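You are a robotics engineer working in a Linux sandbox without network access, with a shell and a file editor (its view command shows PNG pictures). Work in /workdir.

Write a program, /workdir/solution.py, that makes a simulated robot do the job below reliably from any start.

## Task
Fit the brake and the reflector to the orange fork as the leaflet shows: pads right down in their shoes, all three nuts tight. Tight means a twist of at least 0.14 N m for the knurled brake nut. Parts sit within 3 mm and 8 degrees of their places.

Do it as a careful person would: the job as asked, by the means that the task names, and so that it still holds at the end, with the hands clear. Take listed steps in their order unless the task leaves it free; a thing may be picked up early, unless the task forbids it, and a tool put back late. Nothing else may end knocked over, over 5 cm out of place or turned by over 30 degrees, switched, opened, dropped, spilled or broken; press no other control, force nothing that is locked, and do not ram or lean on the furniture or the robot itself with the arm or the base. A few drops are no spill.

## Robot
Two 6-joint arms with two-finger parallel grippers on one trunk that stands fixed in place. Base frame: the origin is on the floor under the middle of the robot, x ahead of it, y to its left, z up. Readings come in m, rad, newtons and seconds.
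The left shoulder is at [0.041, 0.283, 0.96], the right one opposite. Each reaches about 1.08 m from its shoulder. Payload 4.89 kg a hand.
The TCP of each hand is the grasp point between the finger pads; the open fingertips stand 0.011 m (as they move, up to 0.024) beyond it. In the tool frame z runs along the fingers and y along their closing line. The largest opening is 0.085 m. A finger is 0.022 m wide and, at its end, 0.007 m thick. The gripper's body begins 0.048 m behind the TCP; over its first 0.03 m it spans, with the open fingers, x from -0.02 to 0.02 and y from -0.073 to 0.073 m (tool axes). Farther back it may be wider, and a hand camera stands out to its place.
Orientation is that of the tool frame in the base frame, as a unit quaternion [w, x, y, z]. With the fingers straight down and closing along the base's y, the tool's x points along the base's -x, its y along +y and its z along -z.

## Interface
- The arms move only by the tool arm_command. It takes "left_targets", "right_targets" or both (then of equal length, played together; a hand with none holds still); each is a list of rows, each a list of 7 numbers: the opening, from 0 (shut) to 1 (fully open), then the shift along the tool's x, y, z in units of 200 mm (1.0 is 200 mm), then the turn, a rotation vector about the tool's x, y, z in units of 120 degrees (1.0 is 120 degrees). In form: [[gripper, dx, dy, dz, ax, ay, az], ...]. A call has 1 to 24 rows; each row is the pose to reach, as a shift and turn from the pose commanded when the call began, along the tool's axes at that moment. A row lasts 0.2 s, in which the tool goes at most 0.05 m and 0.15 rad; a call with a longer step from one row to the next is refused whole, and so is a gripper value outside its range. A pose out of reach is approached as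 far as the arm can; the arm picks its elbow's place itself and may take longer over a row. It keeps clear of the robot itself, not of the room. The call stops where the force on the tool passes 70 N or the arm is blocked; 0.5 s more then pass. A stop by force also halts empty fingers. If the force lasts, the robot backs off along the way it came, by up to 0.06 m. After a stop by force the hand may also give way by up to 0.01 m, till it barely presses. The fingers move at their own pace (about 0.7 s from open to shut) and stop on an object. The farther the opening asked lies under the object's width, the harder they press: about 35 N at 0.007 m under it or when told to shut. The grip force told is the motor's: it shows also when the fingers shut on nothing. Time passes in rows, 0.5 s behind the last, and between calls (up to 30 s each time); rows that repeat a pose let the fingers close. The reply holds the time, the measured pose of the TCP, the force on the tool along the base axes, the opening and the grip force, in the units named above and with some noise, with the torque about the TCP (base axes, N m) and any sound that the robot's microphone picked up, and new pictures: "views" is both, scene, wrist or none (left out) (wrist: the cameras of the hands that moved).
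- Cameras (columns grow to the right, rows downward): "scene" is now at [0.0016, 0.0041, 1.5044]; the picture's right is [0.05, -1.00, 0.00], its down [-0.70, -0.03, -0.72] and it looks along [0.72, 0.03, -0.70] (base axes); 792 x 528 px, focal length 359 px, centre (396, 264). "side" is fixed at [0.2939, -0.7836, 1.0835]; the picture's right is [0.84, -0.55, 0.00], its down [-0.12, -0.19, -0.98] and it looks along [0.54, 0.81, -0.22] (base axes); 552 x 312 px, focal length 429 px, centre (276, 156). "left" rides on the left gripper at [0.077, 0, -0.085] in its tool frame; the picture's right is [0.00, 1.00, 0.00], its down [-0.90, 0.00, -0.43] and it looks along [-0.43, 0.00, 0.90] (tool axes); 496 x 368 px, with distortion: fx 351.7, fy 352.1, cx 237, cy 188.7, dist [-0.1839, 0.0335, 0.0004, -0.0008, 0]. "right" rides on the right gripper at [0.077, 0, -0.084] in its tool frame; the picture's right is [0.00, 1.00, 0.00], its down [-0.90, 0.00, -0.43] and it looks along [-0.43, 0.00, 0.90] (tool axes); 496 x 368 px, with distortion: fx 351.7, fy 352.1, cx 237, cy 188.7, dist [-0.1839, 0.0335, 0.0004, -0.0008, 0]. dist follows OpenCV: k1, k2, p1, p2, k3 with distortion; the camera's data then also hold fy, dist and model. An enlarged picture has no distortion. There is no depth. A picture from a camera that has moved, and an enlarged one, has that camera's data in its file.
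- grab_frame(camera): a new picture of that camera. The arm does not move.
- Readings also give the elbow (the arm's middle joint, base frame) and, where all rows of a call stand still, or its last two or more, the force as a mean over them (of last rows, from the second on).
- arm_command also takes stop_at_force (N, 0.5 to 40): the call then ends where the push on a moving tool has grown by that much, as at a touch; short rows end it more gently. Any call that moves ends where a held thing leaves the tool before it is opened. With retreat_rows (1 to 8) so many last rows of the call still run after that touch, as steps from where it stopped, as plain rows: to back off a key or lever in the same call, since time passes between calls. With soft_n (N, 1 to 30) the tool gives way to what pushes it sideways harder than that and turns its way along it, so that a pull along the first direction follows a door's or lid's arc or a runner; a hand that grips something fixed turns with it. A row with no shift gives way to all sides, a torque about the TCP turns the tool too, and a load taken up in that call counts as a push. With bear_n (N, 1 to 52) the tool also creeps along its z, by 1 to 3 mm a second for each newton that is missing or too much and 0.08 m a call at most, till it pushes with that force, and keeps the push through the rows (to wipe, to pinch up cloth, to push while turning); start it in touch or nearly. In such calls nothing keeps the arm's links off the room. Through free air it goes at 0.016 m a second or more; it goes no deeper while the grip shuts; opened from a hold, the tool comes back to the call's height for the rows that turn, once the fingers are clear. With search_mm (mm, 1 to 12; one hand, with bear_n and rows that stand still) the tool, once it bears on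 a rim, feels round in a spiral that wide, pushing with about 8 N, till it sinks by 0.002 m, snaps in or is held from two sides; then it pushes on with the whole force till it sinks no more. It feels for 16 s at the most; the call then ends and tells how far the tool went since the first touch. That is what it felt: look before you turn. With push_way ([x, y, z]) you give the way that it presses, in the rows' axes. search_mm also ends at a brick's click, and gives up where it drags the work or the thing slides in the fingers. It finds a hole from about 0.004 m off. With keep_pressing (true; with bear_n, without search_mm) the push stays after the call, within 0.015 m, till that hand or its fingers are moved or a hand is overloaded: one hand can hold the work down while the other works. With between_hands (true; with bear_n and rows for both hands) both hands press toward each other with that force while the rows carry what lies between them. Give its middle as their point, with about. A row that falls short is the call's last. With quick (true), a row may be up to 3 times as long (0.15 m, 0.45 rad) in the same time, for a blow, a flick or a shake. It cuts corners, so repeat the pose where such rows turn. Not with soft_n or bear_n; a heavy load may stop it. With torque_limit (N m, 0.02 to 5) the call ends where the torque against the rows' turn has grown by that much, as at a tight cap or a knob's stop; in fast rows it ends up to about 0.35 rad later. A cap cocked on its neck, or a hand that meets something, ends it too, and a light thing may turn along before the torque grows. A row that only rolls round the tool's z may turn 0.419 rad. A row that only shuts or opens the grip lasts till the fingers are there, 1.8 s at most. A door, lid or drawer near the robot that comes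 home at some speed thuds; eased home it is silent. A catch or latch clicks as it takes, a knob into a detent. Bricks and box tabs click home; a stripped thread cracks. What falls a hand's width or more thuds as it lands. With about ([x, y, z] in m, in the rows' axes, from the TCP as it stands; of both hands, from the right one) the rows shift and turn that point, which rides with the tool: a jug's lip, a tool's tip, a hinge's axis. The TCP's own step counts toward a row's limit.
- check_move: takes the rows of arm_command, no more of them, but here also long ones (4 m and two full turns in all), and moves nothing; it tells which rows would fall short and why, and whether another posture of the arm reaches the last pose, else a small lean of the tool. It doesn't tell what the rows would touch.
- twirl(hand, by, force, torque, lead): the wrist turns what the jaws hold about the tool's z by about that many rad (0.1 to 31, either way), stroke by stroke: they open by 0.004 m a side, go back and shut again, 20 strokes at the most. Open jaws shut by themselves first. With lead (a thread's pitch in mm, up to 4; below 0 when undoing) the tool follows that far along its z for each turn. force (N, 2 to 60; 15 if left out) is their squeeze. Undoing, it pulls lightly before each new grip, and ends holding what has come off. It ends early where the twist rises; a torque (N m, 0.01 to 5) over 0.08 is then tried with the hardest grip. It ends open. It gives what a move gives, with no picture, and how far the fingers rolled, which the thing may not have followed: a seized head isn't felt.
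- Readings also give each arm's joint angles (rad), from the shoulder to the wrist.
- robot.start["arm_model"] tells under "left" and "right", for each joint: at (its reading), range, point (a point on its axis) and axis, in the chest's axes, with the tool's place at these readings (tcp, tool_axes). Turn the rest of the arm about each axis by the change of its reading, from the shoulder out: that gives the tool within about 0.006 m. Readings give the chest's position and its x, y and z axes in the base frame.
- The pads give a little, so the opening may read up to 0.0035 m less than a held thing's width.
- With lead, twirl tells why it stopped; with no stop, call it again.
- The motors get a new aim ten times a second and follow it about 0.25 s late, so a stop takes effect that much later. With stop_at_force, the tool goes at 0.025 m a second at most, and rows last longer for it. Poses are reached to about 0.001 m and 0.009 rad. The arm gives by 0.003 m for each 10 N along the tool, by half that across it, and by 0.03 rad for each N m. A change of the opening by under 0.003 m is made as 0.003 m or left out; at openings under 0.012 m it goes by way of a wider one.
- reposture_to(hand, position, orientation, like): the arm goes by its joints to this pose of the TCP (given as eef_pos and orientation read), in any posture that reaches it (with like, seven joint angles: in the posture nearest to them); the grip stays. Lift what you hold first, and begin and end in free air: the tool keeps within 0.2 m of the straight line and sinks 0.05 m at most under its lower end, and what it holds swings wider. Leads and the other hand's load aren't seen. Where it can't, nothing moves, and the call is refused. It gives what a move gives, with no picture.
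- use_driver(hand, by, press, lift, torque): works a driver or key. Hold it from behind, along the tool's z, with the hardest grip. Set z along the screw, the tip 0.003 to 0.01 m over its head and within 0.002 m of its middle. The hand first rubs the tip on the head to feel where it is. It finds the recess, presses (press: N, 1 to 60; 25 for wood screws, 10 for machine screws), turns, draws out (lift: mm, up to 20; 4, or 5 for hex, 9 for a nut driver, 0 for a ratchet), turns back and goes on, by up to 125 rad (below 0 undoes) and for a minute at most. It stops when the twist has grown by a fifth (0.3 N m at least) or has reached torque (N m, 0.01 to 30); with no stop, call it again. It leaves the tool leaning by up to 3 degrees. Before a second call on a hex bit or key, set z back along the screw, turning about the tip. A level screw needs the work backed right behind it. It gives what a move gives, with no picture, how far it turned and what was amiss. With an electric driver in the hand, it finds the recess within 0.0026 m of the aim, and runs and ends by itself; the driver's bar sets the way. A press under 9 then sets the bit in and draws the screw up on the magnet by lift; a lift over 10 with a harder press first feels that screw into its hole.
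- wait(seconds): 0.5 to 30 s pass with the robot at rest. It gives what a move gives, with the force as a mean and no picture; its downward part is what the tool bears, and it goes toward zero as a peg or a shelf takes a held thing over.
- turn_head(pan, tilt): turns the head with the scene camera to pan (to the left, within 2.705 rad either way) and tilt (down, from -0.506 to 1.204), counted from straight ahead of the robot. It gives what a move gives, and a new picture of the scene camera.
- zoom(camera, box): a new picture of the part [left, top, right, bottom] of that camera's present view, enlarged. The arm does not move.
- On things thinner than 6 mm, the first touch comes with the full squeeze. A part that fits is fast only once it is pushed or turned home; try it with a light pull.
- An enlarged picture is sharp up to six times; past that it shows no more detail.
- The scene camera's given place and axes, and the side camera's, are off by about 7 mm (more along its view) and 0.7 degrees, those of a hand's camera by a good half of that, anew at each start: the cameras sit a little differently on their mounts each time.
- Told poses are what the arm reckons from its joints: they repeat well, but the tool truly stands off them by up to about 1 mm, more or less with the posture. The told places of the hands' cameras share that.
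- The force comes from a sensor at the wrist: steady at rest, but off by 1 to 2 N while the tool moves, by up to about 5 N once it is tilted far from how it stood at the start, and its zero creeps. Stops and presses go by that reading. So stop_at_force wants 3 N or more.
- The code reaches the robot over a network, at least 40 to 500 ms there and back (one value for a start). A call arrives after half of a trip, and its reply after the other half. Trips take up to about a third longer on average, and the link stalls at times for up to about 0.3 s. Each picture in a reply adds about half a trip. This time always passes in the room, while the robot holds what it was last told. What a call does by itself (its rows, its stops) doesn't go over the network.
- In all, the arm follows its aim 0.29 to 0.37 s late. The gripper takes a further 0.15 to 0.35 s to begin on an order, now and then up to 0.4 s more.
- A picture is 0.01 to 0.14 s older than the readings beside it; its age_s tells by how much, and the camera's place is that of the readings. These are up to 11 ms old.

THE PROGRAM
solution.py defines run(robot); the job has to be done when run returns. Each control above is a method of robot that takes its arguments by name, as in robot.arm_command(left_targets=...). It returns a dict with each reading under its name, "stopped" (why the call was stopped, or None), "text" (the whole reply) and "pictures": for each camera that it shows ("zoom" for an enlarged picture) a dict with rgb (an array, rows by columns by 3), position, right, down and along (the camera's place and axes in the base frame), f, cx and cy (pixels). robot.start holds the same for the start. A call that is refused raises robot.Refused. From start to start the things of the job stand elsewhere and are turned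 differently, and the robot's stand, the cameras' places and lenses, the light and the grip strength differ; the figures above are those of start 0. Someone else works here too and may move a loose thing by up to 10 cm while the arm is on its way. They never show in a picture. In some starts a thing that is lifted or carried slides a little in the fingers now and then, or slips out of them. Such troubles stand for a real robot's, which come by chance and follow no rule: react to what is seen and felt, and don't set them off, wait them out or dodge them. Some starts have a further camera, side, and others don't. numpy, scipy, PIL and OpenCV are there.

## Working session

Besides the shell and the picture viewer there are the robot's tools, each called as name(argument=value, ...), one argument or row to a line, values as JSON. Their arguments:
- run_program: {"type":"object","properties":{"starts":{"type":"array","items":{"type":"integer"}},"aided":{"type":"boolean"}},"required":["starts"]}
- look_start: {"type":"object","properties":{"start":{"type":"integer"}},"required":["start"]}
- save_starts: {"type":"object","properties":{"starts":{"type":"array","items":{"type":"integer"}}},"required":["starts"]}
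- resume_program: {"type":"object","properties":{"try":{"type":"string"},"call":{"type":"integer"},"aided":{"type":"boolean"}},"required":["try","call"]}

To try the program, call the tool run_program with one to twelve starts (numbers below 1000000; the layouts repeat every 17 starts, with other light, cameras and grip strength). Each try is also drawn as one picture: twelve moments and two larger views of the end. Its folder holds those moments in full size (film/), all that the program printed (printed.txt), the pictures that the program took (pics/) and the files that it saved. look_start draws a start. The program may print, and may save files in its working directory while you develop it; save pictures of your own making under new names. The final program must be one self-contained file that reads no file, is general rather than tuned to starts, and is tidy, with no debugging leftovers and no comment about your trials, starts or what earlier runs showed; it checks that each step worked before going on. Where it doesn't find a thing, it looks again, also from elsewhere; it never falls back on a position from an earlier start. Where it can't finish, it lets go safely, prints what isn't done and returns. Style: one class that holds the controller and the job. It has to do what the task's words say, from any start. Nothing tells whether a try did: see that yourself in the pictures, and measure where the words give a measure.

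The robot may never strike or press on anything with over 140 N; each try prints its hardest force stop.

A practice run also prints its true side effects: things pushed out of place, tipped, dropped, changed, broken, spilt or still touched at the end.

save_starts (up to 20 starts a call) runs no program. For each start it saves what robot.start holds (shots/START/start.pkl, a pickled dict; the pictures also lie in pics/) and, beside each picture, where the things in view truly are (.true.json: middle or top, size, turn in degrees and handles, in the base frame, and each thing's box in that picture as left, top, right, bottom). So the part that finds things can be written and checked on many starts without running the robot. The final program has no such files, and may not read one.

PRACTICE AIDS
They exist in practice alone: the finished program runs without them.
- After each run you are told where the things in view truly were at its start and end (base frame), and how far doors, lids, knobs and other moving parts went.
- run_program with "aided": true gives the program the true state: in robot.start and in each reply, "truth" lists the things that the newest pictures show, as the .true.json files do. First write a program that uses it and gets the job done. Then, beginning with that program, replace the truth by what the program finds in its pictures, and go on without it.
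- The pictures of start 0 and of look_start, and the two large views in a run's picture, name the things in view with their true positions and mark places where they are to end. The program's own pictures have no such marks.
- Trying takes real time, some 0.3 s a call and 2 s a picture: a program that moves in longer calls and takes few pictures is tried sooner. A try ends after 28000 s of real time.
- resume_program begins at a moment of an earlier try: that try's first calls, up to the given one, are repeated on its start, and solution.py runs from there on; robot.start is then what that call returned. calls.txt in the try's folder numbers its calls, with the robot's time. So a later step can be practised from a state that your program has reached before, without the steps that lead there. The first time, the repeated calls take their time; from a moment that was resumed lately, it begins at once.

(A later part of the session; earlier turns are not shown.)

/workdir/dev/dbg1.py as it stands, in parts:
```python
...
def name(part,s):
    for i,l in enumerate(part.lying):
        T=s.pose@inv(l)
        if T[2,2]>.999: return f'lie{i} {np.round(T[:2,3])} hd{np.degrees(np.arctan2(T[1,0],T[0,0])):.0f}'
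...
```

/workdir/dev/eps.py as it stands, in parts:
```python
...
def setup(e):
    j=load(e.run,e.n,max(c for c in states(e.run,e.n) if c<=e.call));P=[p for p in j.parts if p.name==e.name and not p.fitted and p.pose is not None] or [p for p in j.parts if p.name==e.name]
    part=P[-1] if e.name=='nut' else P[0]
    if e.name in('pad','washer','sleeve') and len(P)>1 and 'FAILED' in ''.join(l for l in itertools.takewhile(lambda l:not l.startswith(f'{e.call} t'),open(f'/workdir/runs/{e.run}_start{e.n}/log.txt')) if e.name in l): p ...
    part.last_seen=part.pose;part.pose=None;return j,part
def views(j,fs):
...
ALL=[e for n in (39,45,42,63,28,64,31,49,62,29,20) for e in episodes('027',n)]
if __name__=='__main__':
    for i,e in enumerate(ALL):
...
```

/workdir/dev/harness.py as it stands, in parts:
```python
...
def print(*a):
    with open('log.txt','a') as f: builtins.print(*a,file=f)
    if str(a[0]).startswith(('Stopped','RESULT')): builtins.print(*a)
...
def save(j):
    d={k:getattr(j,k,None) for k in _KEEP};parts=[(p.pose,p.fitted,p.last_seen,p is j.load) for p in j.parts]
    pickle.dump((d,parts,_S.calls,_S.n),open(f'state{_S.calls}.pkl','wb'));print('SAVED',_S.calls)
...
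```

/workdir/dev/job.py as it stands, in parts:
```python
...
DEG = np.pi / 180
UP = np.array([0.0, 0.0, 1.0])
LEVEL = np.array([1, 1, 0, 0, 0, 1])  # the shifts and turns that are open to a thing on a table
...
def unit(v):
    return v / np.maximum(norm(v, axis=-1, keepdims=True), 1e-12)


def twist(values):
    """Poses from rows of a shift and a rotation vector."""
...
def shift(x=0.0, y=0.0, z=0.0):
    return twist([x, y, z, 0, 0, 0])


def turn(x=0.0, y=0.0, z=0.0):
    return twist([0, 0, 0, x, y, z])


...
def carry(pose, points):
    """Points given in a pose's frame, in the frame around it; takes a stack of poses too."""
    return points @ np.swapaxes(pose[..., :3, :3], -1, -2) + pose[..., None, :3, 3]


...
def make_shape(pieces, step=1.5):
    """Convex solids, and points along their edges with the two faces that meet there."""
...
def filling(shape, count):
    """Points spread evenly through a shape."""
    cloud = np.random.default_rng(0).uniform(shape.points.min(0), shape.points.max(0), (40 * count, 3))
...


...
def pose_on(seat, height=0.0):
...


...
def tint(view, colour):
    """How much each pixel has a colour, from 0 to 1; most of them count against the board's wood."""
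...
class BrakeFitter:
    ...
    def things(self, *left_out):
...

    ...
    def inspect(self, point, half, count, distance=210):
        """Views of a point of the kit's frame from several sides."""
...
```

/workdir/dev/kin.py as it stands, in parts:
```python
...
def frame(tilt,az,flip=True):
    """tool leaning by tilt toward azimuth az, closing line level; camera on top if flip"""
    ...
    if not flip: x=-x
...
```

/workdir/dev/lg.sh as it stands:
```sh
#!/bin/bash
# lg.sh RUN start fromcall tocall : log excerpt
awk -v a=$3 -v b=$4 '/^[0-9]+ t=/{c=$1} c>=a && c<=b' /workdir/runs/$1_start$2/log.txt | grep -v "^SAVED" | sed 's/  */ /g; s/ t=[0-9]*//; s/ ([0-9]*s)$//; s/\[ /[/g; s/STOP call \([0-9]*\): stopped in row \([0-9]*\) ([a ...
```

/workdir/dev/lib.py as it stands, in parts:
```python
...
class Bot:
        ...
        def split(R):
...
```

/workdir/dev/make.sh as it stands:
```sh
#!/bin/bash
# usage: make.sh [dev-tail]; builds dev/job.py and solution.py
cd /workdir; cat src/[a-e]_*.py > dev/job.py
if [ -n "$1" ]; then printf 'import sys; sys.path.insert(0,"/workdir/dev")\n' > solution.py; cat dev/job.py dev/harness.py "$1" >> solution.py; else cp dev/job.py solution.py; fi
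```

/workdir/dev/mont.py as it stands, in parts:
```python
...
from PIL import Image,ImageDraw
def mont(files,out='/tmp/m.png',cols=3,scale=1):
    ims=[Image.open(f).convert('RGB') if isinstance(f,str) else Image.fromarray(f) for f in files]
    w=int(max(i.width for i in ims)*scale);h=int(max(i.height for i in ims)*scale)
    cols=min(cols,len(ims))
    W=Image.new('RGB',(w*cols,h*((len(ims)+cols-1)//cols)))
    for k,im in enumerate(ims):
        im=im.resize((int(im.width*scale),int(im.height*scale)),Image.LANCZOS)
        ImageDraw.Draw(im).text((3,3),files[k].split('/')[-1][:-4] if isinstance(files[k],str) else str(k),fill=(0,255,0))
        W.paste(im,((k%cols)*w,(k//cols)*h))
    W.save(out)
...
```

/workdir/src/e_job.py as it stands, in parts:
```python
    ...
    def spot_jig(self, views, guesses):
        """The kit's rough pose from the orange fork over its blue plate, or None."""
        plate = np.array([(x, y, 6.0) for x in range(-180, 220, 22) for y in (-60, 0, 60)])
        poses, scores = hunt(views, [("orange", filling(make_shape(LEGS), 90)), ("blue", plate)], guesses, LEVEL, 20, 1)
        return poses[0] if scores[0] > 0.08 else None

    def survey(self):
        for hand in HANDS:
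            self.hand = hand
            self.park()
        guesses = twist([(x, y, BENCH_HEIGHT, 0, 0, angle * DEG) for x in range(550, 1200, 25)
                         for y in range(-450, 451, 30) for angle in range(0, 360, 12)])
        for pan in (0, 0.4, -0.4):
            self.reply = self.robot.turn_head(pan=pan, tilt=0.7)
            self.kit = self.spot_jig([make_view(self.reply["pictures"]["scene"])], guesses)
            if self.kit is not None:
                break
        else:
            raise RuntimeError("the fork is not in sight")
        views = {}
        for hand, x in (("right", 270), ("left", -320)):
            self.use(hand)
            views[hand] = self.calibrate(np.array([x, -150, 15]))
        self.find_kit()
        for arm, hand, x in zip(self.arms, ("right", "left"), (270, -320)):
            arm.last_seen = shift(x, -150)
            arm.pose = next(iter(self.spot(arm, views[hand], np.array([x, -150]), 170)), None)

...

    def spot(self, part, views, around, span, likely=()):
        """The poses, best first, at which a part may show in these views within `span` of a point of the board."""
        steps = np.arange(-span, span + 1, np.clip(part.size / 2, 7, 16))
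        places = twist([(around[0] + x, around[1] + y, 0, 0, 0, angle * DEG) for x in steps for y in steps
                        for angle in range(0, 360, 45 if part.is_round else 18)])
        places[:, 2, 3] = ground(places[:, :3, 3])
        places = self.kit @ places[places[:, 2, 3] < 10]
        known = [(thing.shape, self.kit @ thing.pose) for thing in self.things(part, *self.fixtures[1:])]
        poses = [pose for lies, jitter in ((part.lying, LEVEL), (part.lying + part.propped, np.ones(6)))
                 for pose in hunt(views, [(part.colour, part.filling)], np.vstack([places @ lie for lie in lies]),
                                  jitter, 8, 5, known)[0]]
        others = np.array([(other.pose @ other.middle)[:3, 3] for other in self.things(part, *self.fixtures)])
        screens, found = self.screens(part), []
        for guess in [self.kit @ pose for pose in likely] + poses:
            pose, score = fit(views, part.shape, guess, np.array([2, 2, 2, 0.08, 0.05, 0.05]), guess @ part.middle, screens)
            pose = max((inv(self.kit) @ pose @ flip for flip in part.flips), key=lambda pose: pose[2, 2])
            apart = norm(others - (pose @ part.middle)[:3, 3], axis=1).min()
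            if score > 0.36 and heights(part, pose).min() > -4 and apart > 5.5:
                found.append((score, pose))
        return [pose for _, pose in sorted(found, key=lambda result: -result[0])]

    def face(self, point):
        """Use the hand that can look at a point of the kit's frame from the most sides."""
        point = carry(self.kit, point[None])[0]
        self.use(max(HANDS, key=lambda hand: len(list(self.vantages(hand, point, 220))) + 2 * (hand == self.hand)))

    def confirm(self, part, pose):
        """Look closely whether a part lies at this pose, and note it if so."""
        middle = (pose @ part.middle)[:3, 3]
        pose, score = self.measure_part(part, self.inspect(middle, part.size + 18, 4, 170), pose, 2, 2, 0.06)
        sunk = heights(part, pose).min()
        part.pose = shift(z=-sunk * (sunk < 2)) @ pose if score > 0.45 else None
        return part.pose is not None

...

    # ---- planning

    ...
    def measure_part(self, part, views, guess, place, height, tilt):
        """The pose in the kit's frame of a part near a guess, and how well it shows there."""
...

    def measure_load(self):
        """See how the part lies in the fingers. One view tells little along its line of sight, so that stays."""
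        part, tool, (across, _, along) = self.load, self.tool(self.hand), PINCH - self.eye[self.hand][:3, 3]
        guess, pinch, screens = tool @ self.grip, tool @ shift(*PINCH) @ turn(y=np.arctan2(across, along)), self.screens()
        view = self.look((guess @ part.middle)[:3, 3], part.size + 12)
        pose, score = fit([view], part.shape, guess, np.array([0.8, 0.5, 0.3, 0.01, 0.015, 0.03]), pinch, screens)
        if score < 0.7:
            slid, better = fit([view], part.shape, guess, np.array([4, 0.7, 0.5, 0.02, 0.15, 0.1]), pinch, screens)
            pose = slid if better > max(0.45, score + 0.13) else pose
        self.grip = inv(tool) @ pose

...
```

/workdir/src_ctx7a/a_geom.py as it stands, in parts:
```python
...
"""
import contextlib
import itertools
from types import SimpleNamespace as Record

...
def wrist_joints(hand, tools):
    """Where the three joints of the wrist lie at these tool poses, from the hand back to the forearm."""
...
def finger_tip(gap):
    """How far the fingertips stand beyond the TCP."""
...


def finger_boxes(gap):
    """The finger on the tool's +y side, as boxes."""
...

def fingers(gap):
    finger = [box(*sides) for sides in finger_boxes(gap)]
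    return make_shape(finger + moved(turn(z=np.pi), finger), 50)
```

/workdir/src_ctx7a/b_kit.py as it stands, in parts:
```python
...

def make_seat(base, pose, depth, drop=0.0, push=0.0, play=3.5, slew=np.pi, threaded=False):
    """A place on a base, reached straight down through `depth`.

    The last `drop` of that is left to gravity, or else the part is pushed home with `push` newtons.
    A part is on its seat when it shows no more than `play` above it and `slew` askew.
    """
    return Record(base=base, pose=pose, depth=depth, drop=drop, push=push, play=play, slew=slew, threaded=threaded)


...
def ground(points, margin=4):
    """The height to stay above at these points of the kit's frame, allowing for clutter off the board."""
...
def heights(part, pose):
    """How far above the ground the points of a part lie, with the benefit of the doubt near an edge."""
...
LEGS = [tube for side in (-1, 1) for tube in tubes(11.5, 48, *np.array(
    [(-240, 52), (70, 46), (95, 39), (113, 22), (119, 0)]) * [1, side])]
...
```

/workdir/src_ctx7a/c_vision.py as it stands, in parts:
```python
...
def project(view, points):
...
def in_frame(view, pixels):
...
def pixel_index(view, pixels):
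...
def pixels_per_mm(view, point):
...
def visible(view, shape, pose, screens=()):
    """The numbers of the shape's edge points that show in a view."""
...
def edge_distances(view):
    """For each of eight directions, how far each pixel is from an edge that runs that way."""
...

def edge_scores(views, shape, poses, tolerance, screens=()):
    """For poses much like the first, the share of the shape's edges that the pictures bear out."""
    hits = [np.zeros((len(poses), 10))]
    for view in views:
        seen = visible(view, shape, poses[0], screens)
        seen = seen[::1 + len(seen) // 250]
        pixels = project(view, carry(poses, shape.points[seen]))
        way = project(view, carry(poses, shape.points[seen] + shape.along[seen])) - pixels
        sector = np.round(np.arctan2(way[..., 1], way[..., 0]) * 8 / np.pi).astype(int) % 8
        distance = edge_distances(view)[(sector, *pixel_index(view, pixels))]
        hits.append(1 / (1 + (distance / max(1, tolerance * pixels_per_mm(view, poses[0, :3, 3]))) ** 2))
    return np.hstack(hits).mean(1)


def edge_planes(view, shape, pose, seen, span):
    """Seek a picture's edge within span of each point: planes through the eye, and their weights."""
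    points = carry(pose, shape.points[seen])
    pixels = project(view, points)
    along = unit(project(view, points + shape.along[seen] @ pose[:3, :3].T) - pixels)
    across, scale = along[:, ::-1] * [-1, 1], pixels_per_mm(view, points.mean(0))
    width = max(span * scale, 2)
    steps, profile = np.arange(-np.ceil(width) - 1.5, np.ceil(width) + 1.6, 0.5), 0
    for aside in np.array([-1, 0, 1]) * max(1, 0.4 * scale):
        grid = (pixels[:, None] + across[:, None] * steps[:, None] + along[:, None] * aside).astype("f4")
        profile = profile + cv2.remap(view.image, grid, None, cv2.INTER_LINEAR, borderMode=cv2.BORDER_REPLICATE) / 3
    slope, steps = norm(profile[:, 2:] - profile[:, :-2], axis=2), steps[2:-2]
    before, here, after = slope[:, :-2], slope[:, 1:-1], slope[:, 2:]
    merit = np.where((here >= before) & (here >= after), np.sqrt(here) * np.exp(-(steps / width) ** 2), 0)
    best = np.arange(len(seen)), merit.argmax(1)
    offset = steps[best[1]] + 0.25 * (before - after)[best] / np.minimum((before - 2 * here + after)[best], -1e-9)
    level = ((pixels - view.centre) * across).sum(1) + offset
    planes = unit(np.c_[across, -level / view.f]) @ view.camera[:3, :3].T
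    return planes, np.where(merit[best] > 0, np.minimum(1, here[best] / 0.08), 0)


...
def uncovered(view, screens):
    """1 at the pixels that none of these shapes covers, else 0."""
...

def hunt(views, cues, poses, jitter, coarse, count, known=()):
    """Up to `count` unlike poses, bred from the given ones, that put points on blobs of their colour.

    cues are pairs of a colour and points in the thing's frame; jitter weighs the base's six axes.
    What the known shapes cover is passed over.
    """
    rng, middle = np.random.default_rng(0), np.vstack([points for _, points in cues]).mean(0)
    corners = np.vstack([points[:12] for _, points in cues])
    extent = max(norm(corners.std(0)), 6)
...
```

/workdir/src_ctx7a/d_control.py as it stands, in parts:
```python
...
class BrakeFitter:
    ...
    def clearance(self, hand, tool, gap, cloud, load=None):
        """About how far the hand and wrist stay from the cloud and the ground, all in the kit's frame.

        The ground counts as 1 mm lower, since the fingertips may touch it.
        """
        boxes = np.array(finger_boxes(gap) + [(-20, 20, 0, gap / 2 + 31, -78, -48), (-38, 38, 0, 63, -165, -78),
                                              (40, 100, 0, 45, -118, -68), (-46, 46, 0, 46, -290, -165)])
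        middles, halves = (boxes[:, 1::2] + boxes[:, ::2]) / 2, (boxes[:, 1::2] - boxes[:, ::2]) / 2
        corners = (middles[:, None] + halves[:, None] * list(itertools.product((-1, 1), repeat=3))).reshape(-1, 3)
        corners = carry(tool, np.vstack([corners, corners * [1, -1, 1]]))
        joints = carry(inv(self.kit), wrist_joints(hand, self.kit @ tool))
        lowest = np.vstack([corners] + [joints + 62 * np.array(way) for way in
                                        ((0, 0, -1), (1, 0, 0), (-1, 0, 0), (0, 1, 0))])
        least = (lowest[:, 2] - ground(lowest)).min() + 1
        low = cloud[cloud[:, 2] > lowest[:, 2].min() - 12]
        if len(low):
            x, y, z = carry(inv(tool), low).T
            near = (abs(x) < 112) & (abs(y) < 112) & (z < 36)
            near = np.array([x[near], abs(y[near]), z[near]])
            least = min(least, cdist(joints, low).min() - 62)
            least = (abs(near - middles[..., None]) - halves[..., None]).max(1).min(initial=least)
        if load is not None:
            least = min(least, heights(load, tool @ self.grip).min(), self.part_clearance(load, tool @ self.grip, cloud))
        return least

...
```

```bash
cd /workdir/dev; cat > dbg2.py <<'E'
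from eps import *
ims=[]
for a in sys.argv[1:]:
    i,g=map(int,a.split(','));e=ALL[i];j,part=setup(e);vs,p=views(j,e.spots[g]);print(i,e.name,p)
    for v in vs[:2]: ims.append(v.rgb)
    ims.append(np.repeat((255*tint(vs[1],part.colour)).astype('u1')[...,None],3,2))
W=np.vstack([np.hstack([cv2.resize(x,(400,297)) for x in ims[k:k+3]]) for k in range(0,len(ims),3)]);Image.fromarray(W).save('/tmp/m.png')
E
OMP_NUM_THREADS=1 python3 dbg2.py 145,0 140,0 134,0
```

```text
145 reflector [308.99  12.87  44.41]
140 reflector [ 208.62 -176.56   53.34]
134 nut [192.71 -16.78  50.5 ]
```

View /tmp/m.png

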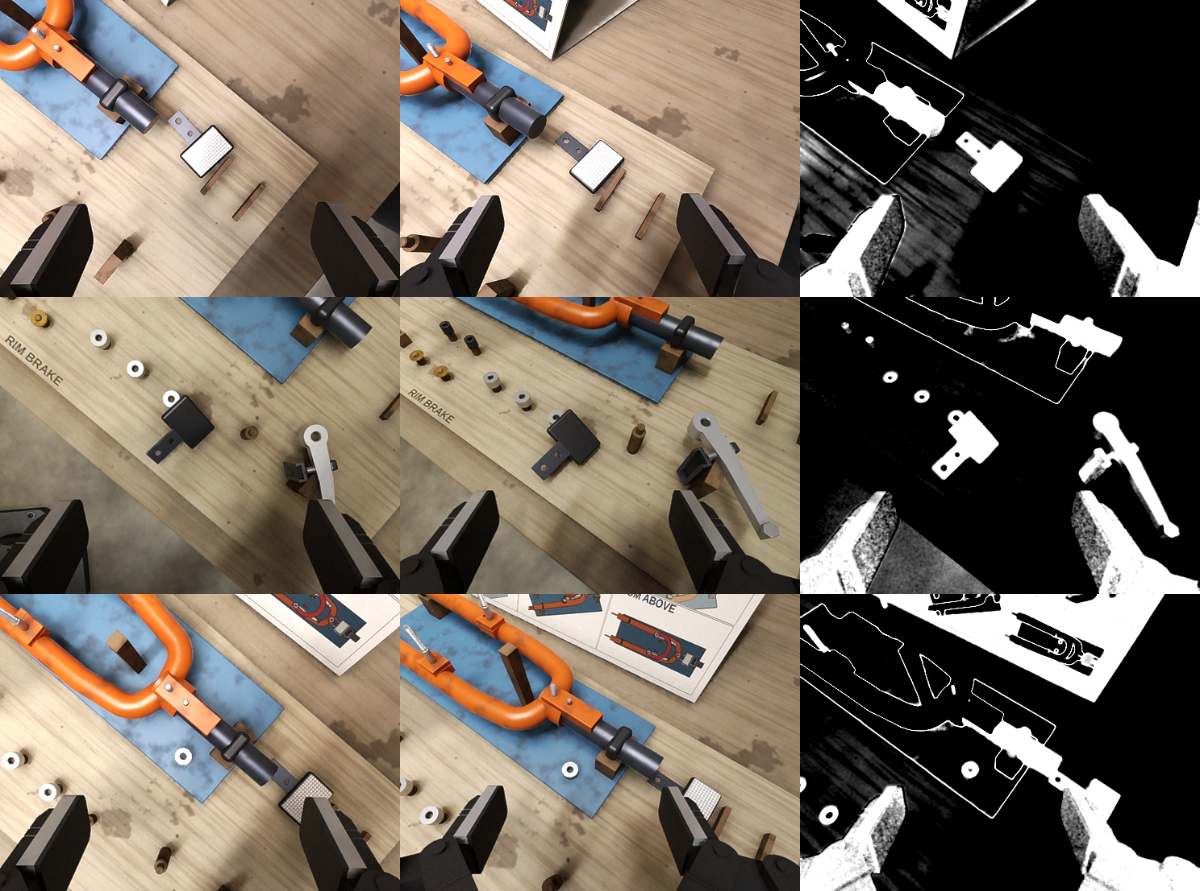

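```bash
cd /workdir; cp -r src src_ctx7b; python3 - <<'E'
p='src/c_vision.py';s=open(p).read()
a=s.index('def edge_scores(');b=s.index('def edge_planes(')
s=s[:a]+'''def edge_hits(view, shape, chosen, poses, tolerance):
    """For each pose and each of the chosen edge points, how near a like edge of the picture lies: from 0 to 1."""
    pixels = project(view, carry(poses, shape.points[chosen]))
    way = project(view, carry(poses, shape.points[chosen] + shape.along[chosen])) - pixels
    sector = np.round(np.arctan2(way[..., 1], way[..., 0]) * 8 / np.pi).astype(int) % 8
    distance = edge_distances(view)[(sector, *pixel_index(view, pixels))]
    return 1 / (1 + (distance / max(1, tolerance * pixels_per_mm(view, poses[0, :3, 3]))) ** 2)


def edge_scores(views, shape, poses, tolerance, screens=()):
    """For poses much like the first, the share of the shape's edges that the pictures bear out."""
    hits = [np.zeros((len(poses), 10))]
    for view in views:
        seen = visible(view, shape, poses[0], screens)
        hits.append(edge_hits(view, shape, seen[::1 + len(seen) // 250], poses, tolerance))
    return np.hstack(hits).mean(1)


def outline_scores(views, shape, poses, tolerance):
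    """Like edge_scores for poses of all kinds, without regard to what hides an edge."""
    chosen, scores = np.random.default_rng(0).permutation(np.flatnonzero(~shape.smooth))[:80], []
    for view in views:
        eyes = carry(inv(poses), view.camera[None, :3, 3])[:, 0]
        front = np.any([eyes @ faces.T > (shape.points[chosen] * faces).sum(1)
                        for faces in (shape.face_a[chosen], shape.face_b[chosen])], 0)
        scores.append((edge_hits(view, shape, chosen, poses, tolerance) * front).sum(1) / front.sum(1))
    return np.mean(scores, 0)


'''+s[b:]
a=s.index('def hunt(')
s=s[:a]+'''def blob_scorer(views, cues, coarse, known=()):
    """A function of poses and a blur that tells how well they put points on blobs of their colour.

    cues are pairs of a colour and points in the thing's frame. What the known shapes cover is passed over.
    """
    tints = [(view, points, tint(view, colour) * uncovered(view, known)) for view in views for colour, points in cues]

    def blurred(shade, spread):
        size = (2 * int(1.22 * spread) + 1,) * 2
        return cv2.blur(cv2.blur(shade, size), size)

    def score(poses, blur):
        scores, shown = np.zeros(len(poses)), np.ones(len(poses))
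        for view, points, shade in tints:
            scale = pixels_per_mm(view, poses[:, :3, 3].mean(0))
            blobs = blurred(shade, 0.6 * blur * scale) - blurred(shade, (1.2 * blur + 0.6 * coarse) * scale)
            pixels = project(view, carry(poses, points))
            inside = in_frame(view, pixels)
            scores += (blobs[pixel_index(view, pixels)] * inside).mean(1)
            shown += inside.mean(1)
        return scores / np.sqrt(shown * len(tints) ** 2 / (len(tints) + 1))

    return score


def ranked(score, poses, blur):
    """The poses in the order of their scores, best first, and those scores."""
    poses = np.random.default_rng(0).permutation(poses)
    scores = np.concatenate([score(batch, blur) for batch in np.array_split(poses, 1 + len(poses) // 3000)])
    order = np.argsort(-scores)
    return poses[order], scores[order]


def hunt(score, poses, points, jitter, coarse, count):
    """Up to `count` unlike poses of a thing with these points, bred from the given ones, and their scores.

    The blur shrinks from `coarse` as they breed; jitter weighs the base's six axes.
    """
    rng, extent = np.random.default_rng(0), max(norm(points.std(0)), 6)
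    for blur in np.geomspace(coarse, coarse / 6, 9):
        poses, scores = (column[:3000] for column in ranked(score, poses, blur))
        order, marks, leaders = np.arange(len(poses)), carry(poses, points[:12]), []
        while len(order) and len(leaders) < 3 * count:
            leaders.append(order[0])
            unlike = norm(marks - marks[0], axis=2).mean(1) > 0.4 * extent
            order, marks = order[unlike], marks[unlike]
        best, scores = poses[leaders], scores[leaders]
        steps = twist(rng.normal(size=(120 * len(best), 6)) * jitter * blur * np.repeat([0.6, 0.6 / extent], 3))
        poses = np.repeat(best, 120, 0)
        pivots = carry(poses, points.mean(0)[None])[:, 0]
        steps[:, :3, 3] += pivots - np.einsum("nij,nj->ni", steps[:, :3, :3], pivots)
        poses = np.vstack([best, steps @ poses])
    return best[:count], scores[:count]
'''
open(p,'w').write(s)

p='src/e_job.py';s=open(p).read()
s=s.replace('''        poses, scores = hunt(views, [("orange", filling(make_shape(LEGS), 90)), ("blue", plate)], guesses, LEVEL, 20, 1)
''','''        legs = filling(make_shape(LEGS), 90)
        poses, scores = hunt(blob_scorer(views, [("orange", legs), ("blue", plate)], 20), guesses, legs, LEVEL, 20, 2)
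''')
a=s.index('    def spot(self');b=s.index('    def face(self')
s=s[:a]+'''    def spot(self, part, views, around, span, likely=()):
        """The scores and poses, best first, at which a part may show in these views within `span` of a point."""
        steps = np.linspace(-span, span, int(2 * span / np.clip(part.size / 2, 5, 14)) + 1)
        places = twist([(around[0] + x, around[1] + y, 0, 0, 0, angle * DEG) for x in steps for y in steps
                        for angle in (range(0, 180, 30) if part.is_round else range(0, 360, 18))])
        places[:, 2, 3] = ground(places[:, :3, 3])
        places = self.kit @ places[places[:, 2, 3] < 10]
        known = [(thing.shape, self.kit @ thing.pose) for thing in self.things(part, *self.fixtures[2:])]
        blobs, guesses = blob_scorer(views, [(part.colour, part.filling[:40])], 8, known), list(likely)

        def score(poses, blur):
            return blobs(poses, blur) + outline_scores(views, part.shape, poses, blur / 2)

        for lie in part.lying + part.propped if len(places) else ():
            poses = ranked(blobs, places @ lie, 5)[0][:1500]
            for jitter in (LEVEL, np.ones(6)):
                guesses += list(inv(self.kit) @ hunt(score, poses, part.filling, jitter, 3 + part.size / 12, 2)[0])
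        guesses = list(likely) + list(inv(self.kit) @ ranked(score, self.kit @ guesses, 1.5)[0][:6])
        others = np.array([(other.pose @ other.middle)[:3, 3] for other in self.things(part, *self.fixtures)])
        found = []
        for pose, score in sorted((self.measure_loose(part, views, guess) for guess in guesses), key=lambda pair: -pair[1]):
            middle = (pose @ part.middle)[:3, 3]
            if score > 0.36 and heights(part, pose).min() > -4 and norm(others - middle, axis=1).min() > 5.5:
                found.append((score, pose))
                others = np.vstack([others, middle])
        return found

'''+s[b:]
s=s.replace('''    def measure_load(self):''','''    def measure_loose(self, part, views, guess):
        """Like measure_part for a part at any tilt; it is taken to lie or stand squarely if it shows as well so."""
        pose, score = self.measure_part(part, views, guess, 2, 2, 0.06)
        square, rival = self.measure_part(part, views, squared(part, pose), 1, 1, 0)
        return (square, rival) if rival > score - 0.03 else (pose, score)

    def measure_load(self):''')
open(p,'w').write(s)

p='src/b_kit.py';s=open(p).read()
s=s.replace('''def make_seat(''','''def squared(part, pose):
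    """The pose tipped about the part's middle to the nearest tilt at which it lies or stands."""
    alike = np.vstack([pose @ flip @ part.spins for flip in part.flips])
    ups = np.vstack([alike[:, :3, :3] @ lie[2, :3] for lie in part.lying + part.propped])
    up, middle = ups[ups[:, 2].argmax()], shift(*(pose @ part.middle)[:3, 3])
    return middle @ turn(*unit(np.cross(up, UP)) * np.arccos(min(up[2], 1))) @ inv(middle) @ pose


def make_seat(''')
open(p,'w').write(s)
E
dev/make.sh dev/z1.py; cd dev; cat > srcheck.py <<'E'
from eps import *
def cen(j,part,P): return carry(j.kit@P,((part.shape.points.min(0)+part.shape.points.max(0))/2)[None])[0]
def fmt(j,part,e,r):
    return ' '.join(f"{q:.2f}{'*' if e.true is not None and norm(cen(j,part,P)-e.true)<8+part.size/3 else np.round((P@part.middle)[:3,3]).astype(int).tolist()}t{np.degrees(np.arccos(P[2,2].clip(-1,1))):.0f}".replace(' ','') for q,P in r[:2])
def one(i):
    e=ALL[i];j,part=setup(e);out=f"{i} {e.name[:5]} t{getattr(e,'tilt','?')}:";t=time.time()
    for fs in e.spots[:2]:
        vs,p=views(j,fs);out+=' W '+fmt(j,part,e,j.spot(part,vs,p,130))
    t=(time.time()-t)/len(e.spots[:2])
    good=[c for c in e.confirms if c[1]<12][:1];bad=sorted([c for c in e.confirms if c[1]>25],key=lambda c:-c[2])[:1]
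    for fs,err,q in good+bad:
        vs,p=views(j,fs);out+=f' {"C" if err<12 else "X"}({q}) '+fmt(j,part,e,j.spot(part,vs,p,12)[:1])
    return out+f' {t:.0f}s'
if __name__=='__main__':
    from multiprocessing import Pool
    for r in Pool(2).imap(one,list(map(int,sys.argv[1:]))): print(r,flush=True)
E
OMP_NUM_THREADS=1 timeout 570 python3 srcheck.py 131 132 133 134 135 136 139 140 141 143 144 145 147 148 149 119 127 128 67 105 130 1 48 50 2 3 11 20 23 33 51 52 53 56 57 87 99 126
```

```text
131 refle t0: W 0.70*t0 W 0.66*t0 C(0.72) 0.72*t0 5s
132 nut t180: W 0.72*t0 W 0.73*t180 C(0.37) 0.72*t0 3s
133 nut t180: W 0.73*t3 W 0.69*t0 C(0.33) 0.79*t0 2s
134 nut t180: W 0.42[273,4,8]t101 0.38[266,8,8]t23 W 0.42[319,28,7]t62 C(0.25) 0.82*t0 2s
135 nut t180: W 0.36[276,4,11]t85 C(0.5) 0.83*t0 2s
136 nut t180: W  W  C(0.34) 0.81*t0 3s
139 refle t?: W 0.69[253,76,5]t180 5s
140 refle t?: W 0.69[175,-169,16]t152 0.62[180,-170,19]t31 W 0.65[176,-169,18]t156 0.59[181,-170,22]t21 X(0.39) 0.37[-121,-48,34]t88 5s
141 nut t0: W 0.79*t177 W 0.73*t180 C(0.84) 0.83*t0 X(0.43) 0.54[184,-215,9]t90 3s
143 nut t0: W 0.48[205,-158,11]t94 C(0.57) 0.83*t0 2s
144 refle t10: W 0.71*t10 W 0.73*t10 0.62*t171 C(0.69) 0.63*t172 5s
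145 refle t0: W 0.71*t0 W 0.70*t0 C(0.62) 0.62*t0 X(0.3)  5s
147 nut t?: W 0.73[161,-94,6]t0 W 0.71[162,-94,5]t0 3s
148 nut t?: W 0.60[164,-78,8]t0 3s
149 nut t?: W 0.75[153,-82,5]t0 W 0.72[153,-83,6]t0 2s
119 sleev t?: W 0.59[-31,-111,5]t0 X(0.52) 0.53[-66,-129,4]t2 2s
127 sleev t90: W 0.62*t90 W 0.51*t90 C(0.44) 0.79*t90 X(0.57) 0.56[-19,-130,4]t2 2s
128 sleev t?: W 0.59[36,-157,7]t90 X(0.53) 0.51[-67,-130,4]t2 2s
67 sleev t?: W 0.68[-3,-12,13]t0 W 0.66[-3,-12,13]t0 2s
105 sleev t90: W 0.56*t90 W 0.62*t90 C(0.79) 0.79*t90 2s
130 boost t37: W  C(0.64)  2s
1 cradl t32: W 0.67*t32 C(0.65) 0.65*t31 5s
48 clamp t178: W 0.65*t178 C(0.58) 0.59*t178 5s
50 cradl t29: W 0.50*t29 C(0.53) 0.52*t30 5s
2 pad t110: W 0.69*t70 0.61*t90 W 0.70*t71 0.61*t85 C(0.39) 0.74*t110 3s
3 pad t90: W 0.69*t90 W 0.61*t90 0.51*t93 C(0.42) 0.78*t90 4s
11 pad t?: W 0.67[-6,-98,6]t90 0.49[-6,-102,11]t90 4s
20 pad t?: W 0.65[-6,-100,5]t90 3s
23 pad t90: W 0.63[-3,-100,6]t90 C(0.57) 0.58[-3,-100,5]t90 3s
33 pad t42: W 0.41*t90 C(0.42) 0.43*t34 4s
51 pad t90: W 0.61*t90 0.46*t90 W 0.56*t90 C(0.36) 0.72*t90 3s
52 pad t90: W 0.61*t90 W 0.65*t90 0.46*t90 C(0.41) 0.69*t90 3s
53 pad t90: W 0.65*t90 0.46*t90 W 0.63*t90 0.48*t90 C(0.42) 0.68*t90 4s
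56 pad t90: W 0.59*t90 0.43*t90 C(0.45) 0.72*t90 4s
57 washe t?: W 0.85[-33,-98,1]t3 1s
87 washe t?: W 0.66[52,-88,1]t0 W 0.48[-17,-184,1]t0 1s
99 washe t?: W 0.77[42,33,9]t0 W 0.47[-20,-127,1]t0 1s
126 washe t117: W 0.45*t74 0.44*t0 W 0.53*t65 0.37*t0 C(0.4) 0.82*t63 1s
```

```bash
cd /workdir; python3 - <<'E'
p='src/e_job.py';s=open(p).read()
s=s.replace("self.things(part, *self.fixtures[2:])]","self.things(part, *self.fixtures[1:])]")
s=s.replace('''        pose, score = self.measure_part(part, views, guess, 2, 2, 0.06)
        square, rival''','''        guess = max((guess @ flip for flip in part.flips), key=lambda pose: pose[2, 2])
        pose, score = self.measure_part(part, views, guess, 2, 2, 0.06)
        square, rival''')
s=s.replace('''            arm.pose = next(iter(self.spot(arm, views[hand], np.array([x, -150]), 170)), None)''','''            arm.pose = next((pose for _, pose in self.spot(arm, views[hand], np.array([x, -150]), 170)), None)''')
a=s.index('    def confirm(self');b=s.index('    # ---- planning')
s=s[:a]+'''    def confirm(self, part, pose, least):
        """Look closely whether a part lies at about this pose, and note it if it shows well enough."""
        middle = (pose @ part.middle)[:3, 3]
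        views = self.inspect(middle, part.size + 18, 4, 170)
        for score, pose in self.spot(part, views, middle, 12, [pose]):
            if score > least:
                part.pose = shift(z=-min(heights(part, pose).min(), 0)) @ pose
                return True
        return False

    def search(self, part, seat):
        """Find a part: first where it was last seen, then all over the board and round it."""
        last = (part.last_seen @ part.middle)[:3, 3]
        likely = [part.last_seen, pose_on(seat, seat.drop * seat.threaded)] + [pose_on(stand) for stand in part.stands]
        places = sorted((np.array([x, y, 10]) for x in range(-450, 451, 180) for y in (-190, -50, 90)),
                        key=lambda place: norm(place - last))
        for distance, least in ((250, 0.62 if part.is_round else 0.46), (210, 0.57 if part.is_round else 0.4)):
            for place in [np.r_[last[:2], min(last[2], 40)]] + places:
                self.face(place)
                near = [pose for pose in likely if norm((pose[:3, 3] - place)[:2]) < 100]
                found = self.spot(part, self.inspect(place, 130, 3, distance), place, 130, near)
                if any(self.confirm(part, pose, least) for _, pose in found[:3]):
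                    return
        raise LookupError(f"the {part.name} is nowhere to be seen")

'''+s[b:]
s=s.replace('''        places = self.kit @ places[places[:, 2, 3] < 10]
''','''        places = self.kit @ places[places[:, 2, 3] < 10]
        if not views or not len(places):
            return []
''').replace("part.lying + part.propped if len(places) else ():","part.lying + part.propped:")
open(p,'w').write(s)
E
dev/make.sh dev/z1.py; cd dev; OMP_NUM_THREADS=1 timeout 570 python3 srcheck.py 131 134 135 136 139 143 144 145 146 130 33 4 67 99; ./lg.sh 027 63 100 142 | grep -v "spot\|confirm"| cut -c1-150;  ./lg.sh 027 45 215 228 | cut -c1-150;  ./lg.sh 027 42 186 236 | grep -E "route|check_seat|insert" | cut -c1-150
```

```text
131 refle t0: W 0.70*t0 0.42*t180 W 0.66*t0 C(0.72) 0.72*t0 4s
134 nut t180: W 0.71*t0 W 0.72*t0 C(0.25) 0.82*t0 2s
135 nut t180: W 0.76*t0 C(0.5) 0.83*t0 2s
136 nut t180: W 0.75*t0 W 0.68*t0 C(0.34) 0.82*t0 2s
139 refle t?: W 0.69[253,76,5]t180 4s
143 nut t0: W 0.77*t0 C(0.57) 0.83*t0 2s
144 refle t10: W 0.70*t10 W 0.72*t9 0.63*t171 C(0.69) 0.62*t172 4s
145 refle t0: W 0.71*t0 W 0.70*t0 C(0.62) 0.62*t0 X(0.3)  4s
146 refle t0: W 0.70*t0 C(0.66) 0.65*t0 4s
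130 boost t37: W 0.42*t36 C(0.64) 0.42*t34 2s
33 pad t42: W 0.67*t43 0.45*t40 C(0.42) 0.55*t42 3s
4 pad t9: W 0.45*t8 0.37[39,-65,13]t84 C(0.74) 0.74*t8 3s
67 sleev t?: W 0.67[-2,-12,13]t0 W 0.66[-2,-12,13]t0 2s
99 washe t?: W 0.77[42,33,9]t0 W 0.77[42,33,8]t0 1s
100 line_up : gap 18.0 F [-0.2 0 -0.1]
 STOP 101 r14 force
101 slide : True gap 18.0 F [0.1 -0.1 1. ] h -2.9
101 insert : True gap 18.0 F [0.1 -0.1 1. ] h -2.9
 fit044 check_seat q=0.65 [0.6 0.3 -3.3 0 0.3 0 ] err [0.9 -0.8 0.3] dyaw 0 tilt 180/180
107 check_seat clamp arm: off [-0.2 0.7 3.4 0.2 0.2 0 ] gap 70.4 F [-0.1 0.3 0.3]
107 route clamp arm: cost 1.01 right w18 seat board g[30. -19. -3.] [lean 60 az 45 camz 0.9 spare 362][lean 30 az 90 camz -0.5 spare 243]
 fit045 come_to q=0.63 [0.1 0.1 -0.1 0 -0.3 0.1] err [0.9 -0.8 0.2] dyaw 0 tilt 180/180
 fit046 come_to q=0.67 [0. 0.3 0 0 0 0 ] err [0.6 -0.8 0.1] dyaw 0 tilt 180/180
117 take clamp arm: gap 18.0 F [0.1 1.9 2.4]
118 slide : False gap 18.0 F [0.2 1.7 0.7] h 15.0
 fit047 measure_load q=0.55 [-0.3 0.8 0.3 0 -0.4 -0.4] err [-1. 0.4 0.8] dyaw 0 tilt 90/90
 fit048 measure_load q=0.58 [-0.2 0.8 0.5 0.1 -0.7 -0.4] err [-1.2 0.4 0.6] dyaw 0 tilt 90/90
129 line_up : gap 18.0 F [-0.4 1.2 1.1]
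 STOP 130 r6 force
130 slide : True gap 18.0 F [0.1 1.1 2.6] h 2.8
135 bear_down : False gap 18.0 F [-1.5 1.1 9.3]
135 insert : True gap 18.0 F [-1.5 1.1 9.3] h 2.7
 fit049 check_seat q=0.08 [-1.1 -0.4 -2.3 0.2 -0.7 -1.7] err [-13. -0.7 9.8] dyaw -3 tilt 90/54
 fit050 check_seat q=0.09 [-0.4 0.1 -0.8 -0.4 2. -4.1] err [-13. -0.6 14.8] dyaw -5 tilt 90/54
141 TROUBLE in check_seat: the clamp arm is not where it should be
 fit051 find_kit q=0.63 [-8.7 1.5 0.3 0 0. 0.1] 
 fit052 find_kit q=0.58 [0 0 -0.6 0 0 0 ] 
215 check_seat cradle arm: off [-0.6 0.2 -2. 1.2 0.2 -0.1] gap 70.6 F [-0.3 0.1 0.6]
215 route cradle arm: cost 1.42 right w23 seat fork g[-4. 1. 14.] [lean 38 az 74 camz 0.6 spare 179][lean 38 az 75 camz 0.6 spare 30]
 fit077 come_to q=0.71 [-0.7 -0.7 0.1 0 1.4 -0.1] err [-0.1 0.9 -0.6] dyaw -0 tilt 0/0
 fit078 come_to q=0.68 [0. -0.1 0 0 0 0.1] err [0. 0.9 -0.6] dyaw -0 tilt 0/0
226 take cradle arm: gap 22.2 F [0.8 0.3 0.9]
227 slide : False gap 21.8 F [0.4 0 -1.1] h 22.4
 STOP 228 r4 held
228 TROUBLE in line_up: the cradle arm is not where it should be
 fit079 find_kit q=0.58 [-7. 2.6 0.5 0 0 0.7] 
 fit080 find_kit q=0.59 [-0.2 0.2 -0.5 0 0 -0.1] 
194 route cradle arm: cost 1.01 left w18 seat rest g[30. 24. 4.] [lean 33 az -132 camz -0.5 spare 141][lean 23 az 180 camz 0.4 spare 43]
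218 insert : True gap 18.0 F [1.4 0.7 0.6] h -2.0
 fit086 check_seat q=0.57 [-0.1 0.5 -0.6 -0.3 1.4 0.2] err [0.3 0.8 1. ] dyaw 0 tilt 1/0
 fit087 check_seat q=0.56 [0 0.2 -3.9 -1.8 1.3 0.2] err [0.9 0.9 2. ] dyaw 0 tilt 2/0
 fit088 check_seat q=0.56 [0.1 0.2 -7.1 -0.9 1.6 0.1] err [0.7 1. 2.6] dyaw 0 tilt 2/0
224 check_seat cradle arm: off [-0.4 -0.3 -0.6 -1.4 -0.3 0.2] gap 70.4 F [0.3 1.1 0.1]
224 route cradle arm: cost 1.04 left w23 seat fork g[5. 0 13.] [lean 23 az -93 camz 0.4 spare 175][lean 22 az -90 camz 0.4 spare 32]
```

```bash
cd /workdir; cat > dev/grips.py <<'E'
import sys,re,glob,collections
S=collections.defaultdict(list)
for f in sorted(sum([glob.glob(f'/workdir/runs/{r}_start*/log.txt') for r in sys.argv[1:]],[])):
    n=re.search(r'start(\d+)',f)[1];L=open(f).read().split('\n');key=None
    for i,l in enumerate(L):
        m=re.search(r'route ([a-z ]+): cost \S+ \w+ w([\d.]+)',l)
        if m: key=(m[1],m[2])
        m=re.search(r' take ([a-z ]+): +gap ([\d.]+)',l)
        if m and key:
            m2=re.search(r'slide : \w+ gap ([\d.]+)',L[i+1]);nx=' '.join(L[i+1:i+4])
            if 'INJECT' in nx or not m2: continue
            S[key].append((n,float(m[2]),float(m2[1]),'held thing left' in nx))
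for k,v in sorted(S.items()):
    ok=[x for x in v if not x[3]]
    print(k,len(v),'ok gaps',min(x[2] for x in ok),max(x[2] for x in ok),'maxcreep',round(max(x[1]-x[2] for x in ok),1),'LOST',[x[:3] for x in v if x[3]])
E
python3 dev/grips.py 025 027
```

```text
('booster', '18.5') 15 ok gaps 17.6 19.4 maxcreep 0.0 LOST [('71', 18.2, 18.2), ('71', 18.9, 18.9), ('71', 17.9, 17.6)]
('clamp arm', '18') 19 ok gaps 17.9 18.2 maxcreep 0.0 LOST [('215', 18.0, 18.0)]
('cradle arm', '18') 12 ok gaps 17.9 18.2 maxcreep 0.0 LOST [('215', 18.0, 18.0), ('42', 18.0, 18.0)]
('cradle arm', '23') 17 ok gaps 21.8 22.9 maxcreep 0.0 LOST [('35', 23.1, 22.8), ('42', 22.9, 22.9), ('45', 22.2, 21.8)]
('nut', '18') 33 ok gaps 17.2 18.4 maxcreep 0.0 LOST [('53', 17.7, 17.7)]
('pad', '12.0') 24 ok gaps 9.5 11.7 maxcreep 0.0 LOST []
('pad', '7.9') 14 ok gaps 7.4 8.2 maxcreep 0.0 LOST []
('reflector', '36') 2 ok gaps 36.1 36.3 maxcreep 0.0 LOST []
('reflector', '52') 10 ok gaps 51.8 52.4 maxcreep 0.0 LOST [('20', 51.8, 51.8)]
('sleeve', '14') 28 ok gaps 13.6 14.1 maxcreep 0.0 LOST [('49', 10.6, 10.6)]
('washer', '18') 26 ok gaps 17.1 18.2 maxcreep 0.0 LOST [('49', 17.1, 17.1), ('64', 16.7, 16.7)]
```

```bash
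cd /workdir; python3 - <<'E'
p='src/d_control.py';s=open(p).read()
s=s.replace('''        boxes = np.array(finger_boxes(gap) + [(-20, 20, 0, gap / 2 + 31, -78, -48), (-38, 38, 0, 63, -165, -78),
                                              (40, 100, 0, 45, -118, -68), (-46, 46, 0, 46, -290, -165)])
        middles, halves = (boxes[:, 1::2] + boxes[:, ::2]) / 2, (boxes[:, 1::2] - boxes[:, ::2]) / 2
        corners = (middles[:, None] + halves[:, None] * list(itertools.product((-1, 1), repeat=3))).reshape(-1, 3)
        corners = carry(tool, np.vstack([corners, corners * [1, -1, 1]]))
        joints = carry(inv(self.kit), wrist_joints(hand, self.kit @ tool))
        lowest = np.vstack([corners] + [joints + 62 * np.array(way) for way in
                                        ((0, 0, -1), (1, 0, 0), (-1, 0, 0), (0, 1, 0))])
''','''        middles, halves, corners = hand_boxes(round(gap))
        joints = carry(inv(self.kit), wrist_joints(hand, self.kit @ tool))
        lowest = np.vstack([carry(tool, corners), joints - 62 * UP, joints + [62, 62, 0], joints - [62, 0, 0]])
''')
open(p,'w').write(s)
p='src/a_geom.py';s=open(p).read()
s=s.replace('''def fingers(gap):''','''@functools.lru_cache(None)
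def hand_boxes(gap):
    """The middles and half sizes of boxes round the +y side of a hand and its camera, and the whole hand's corners."""
    tip = finger_tip(gap)
    links = [(-8, 8, gap / 2, gap / 2 + 22, tip - 50, tip - 28), (-9, 9, 0, 34 + gap / 2.2, -78, tip - 46),
             (-20, 20, 0, 55 + gap / 5, -90, -50)]
    boxes = np.array(finger_boxes(gap) + links + [(-38, 38, 0, 63, -165, -78), (40, 100, 0, 45, -118, -68),
                                                  (-46, 46, 0, 46, -290, -165)])
    middles, halves = (boxes[:, 1::2] + boxes[:, ::2]) / 2, (boxes[:, 1::2] - boxes[:, ::2]) / 2
    corners = (middles[:, None] + halves[:, None] * list(itertools.product((-1, 1), repeat=3))).reshape(-1, 3)
    return middles, halves, np.vstack([corners, corners * [1, -1, 1]])


def fingers(gap):''').replace("import contextlib\n","import contextlib\nimport functools\n")
open(p,'w').write(s)
E
grep -n "tip - 46" src/a_geom.py
```

```text
211:    links = [(-8, 8, gap / 2, gap / 2 + 22, tip - 50, tip - 28), (-9, 9, 0, 34 + gap / 2.2, -78, tip - 46),
```

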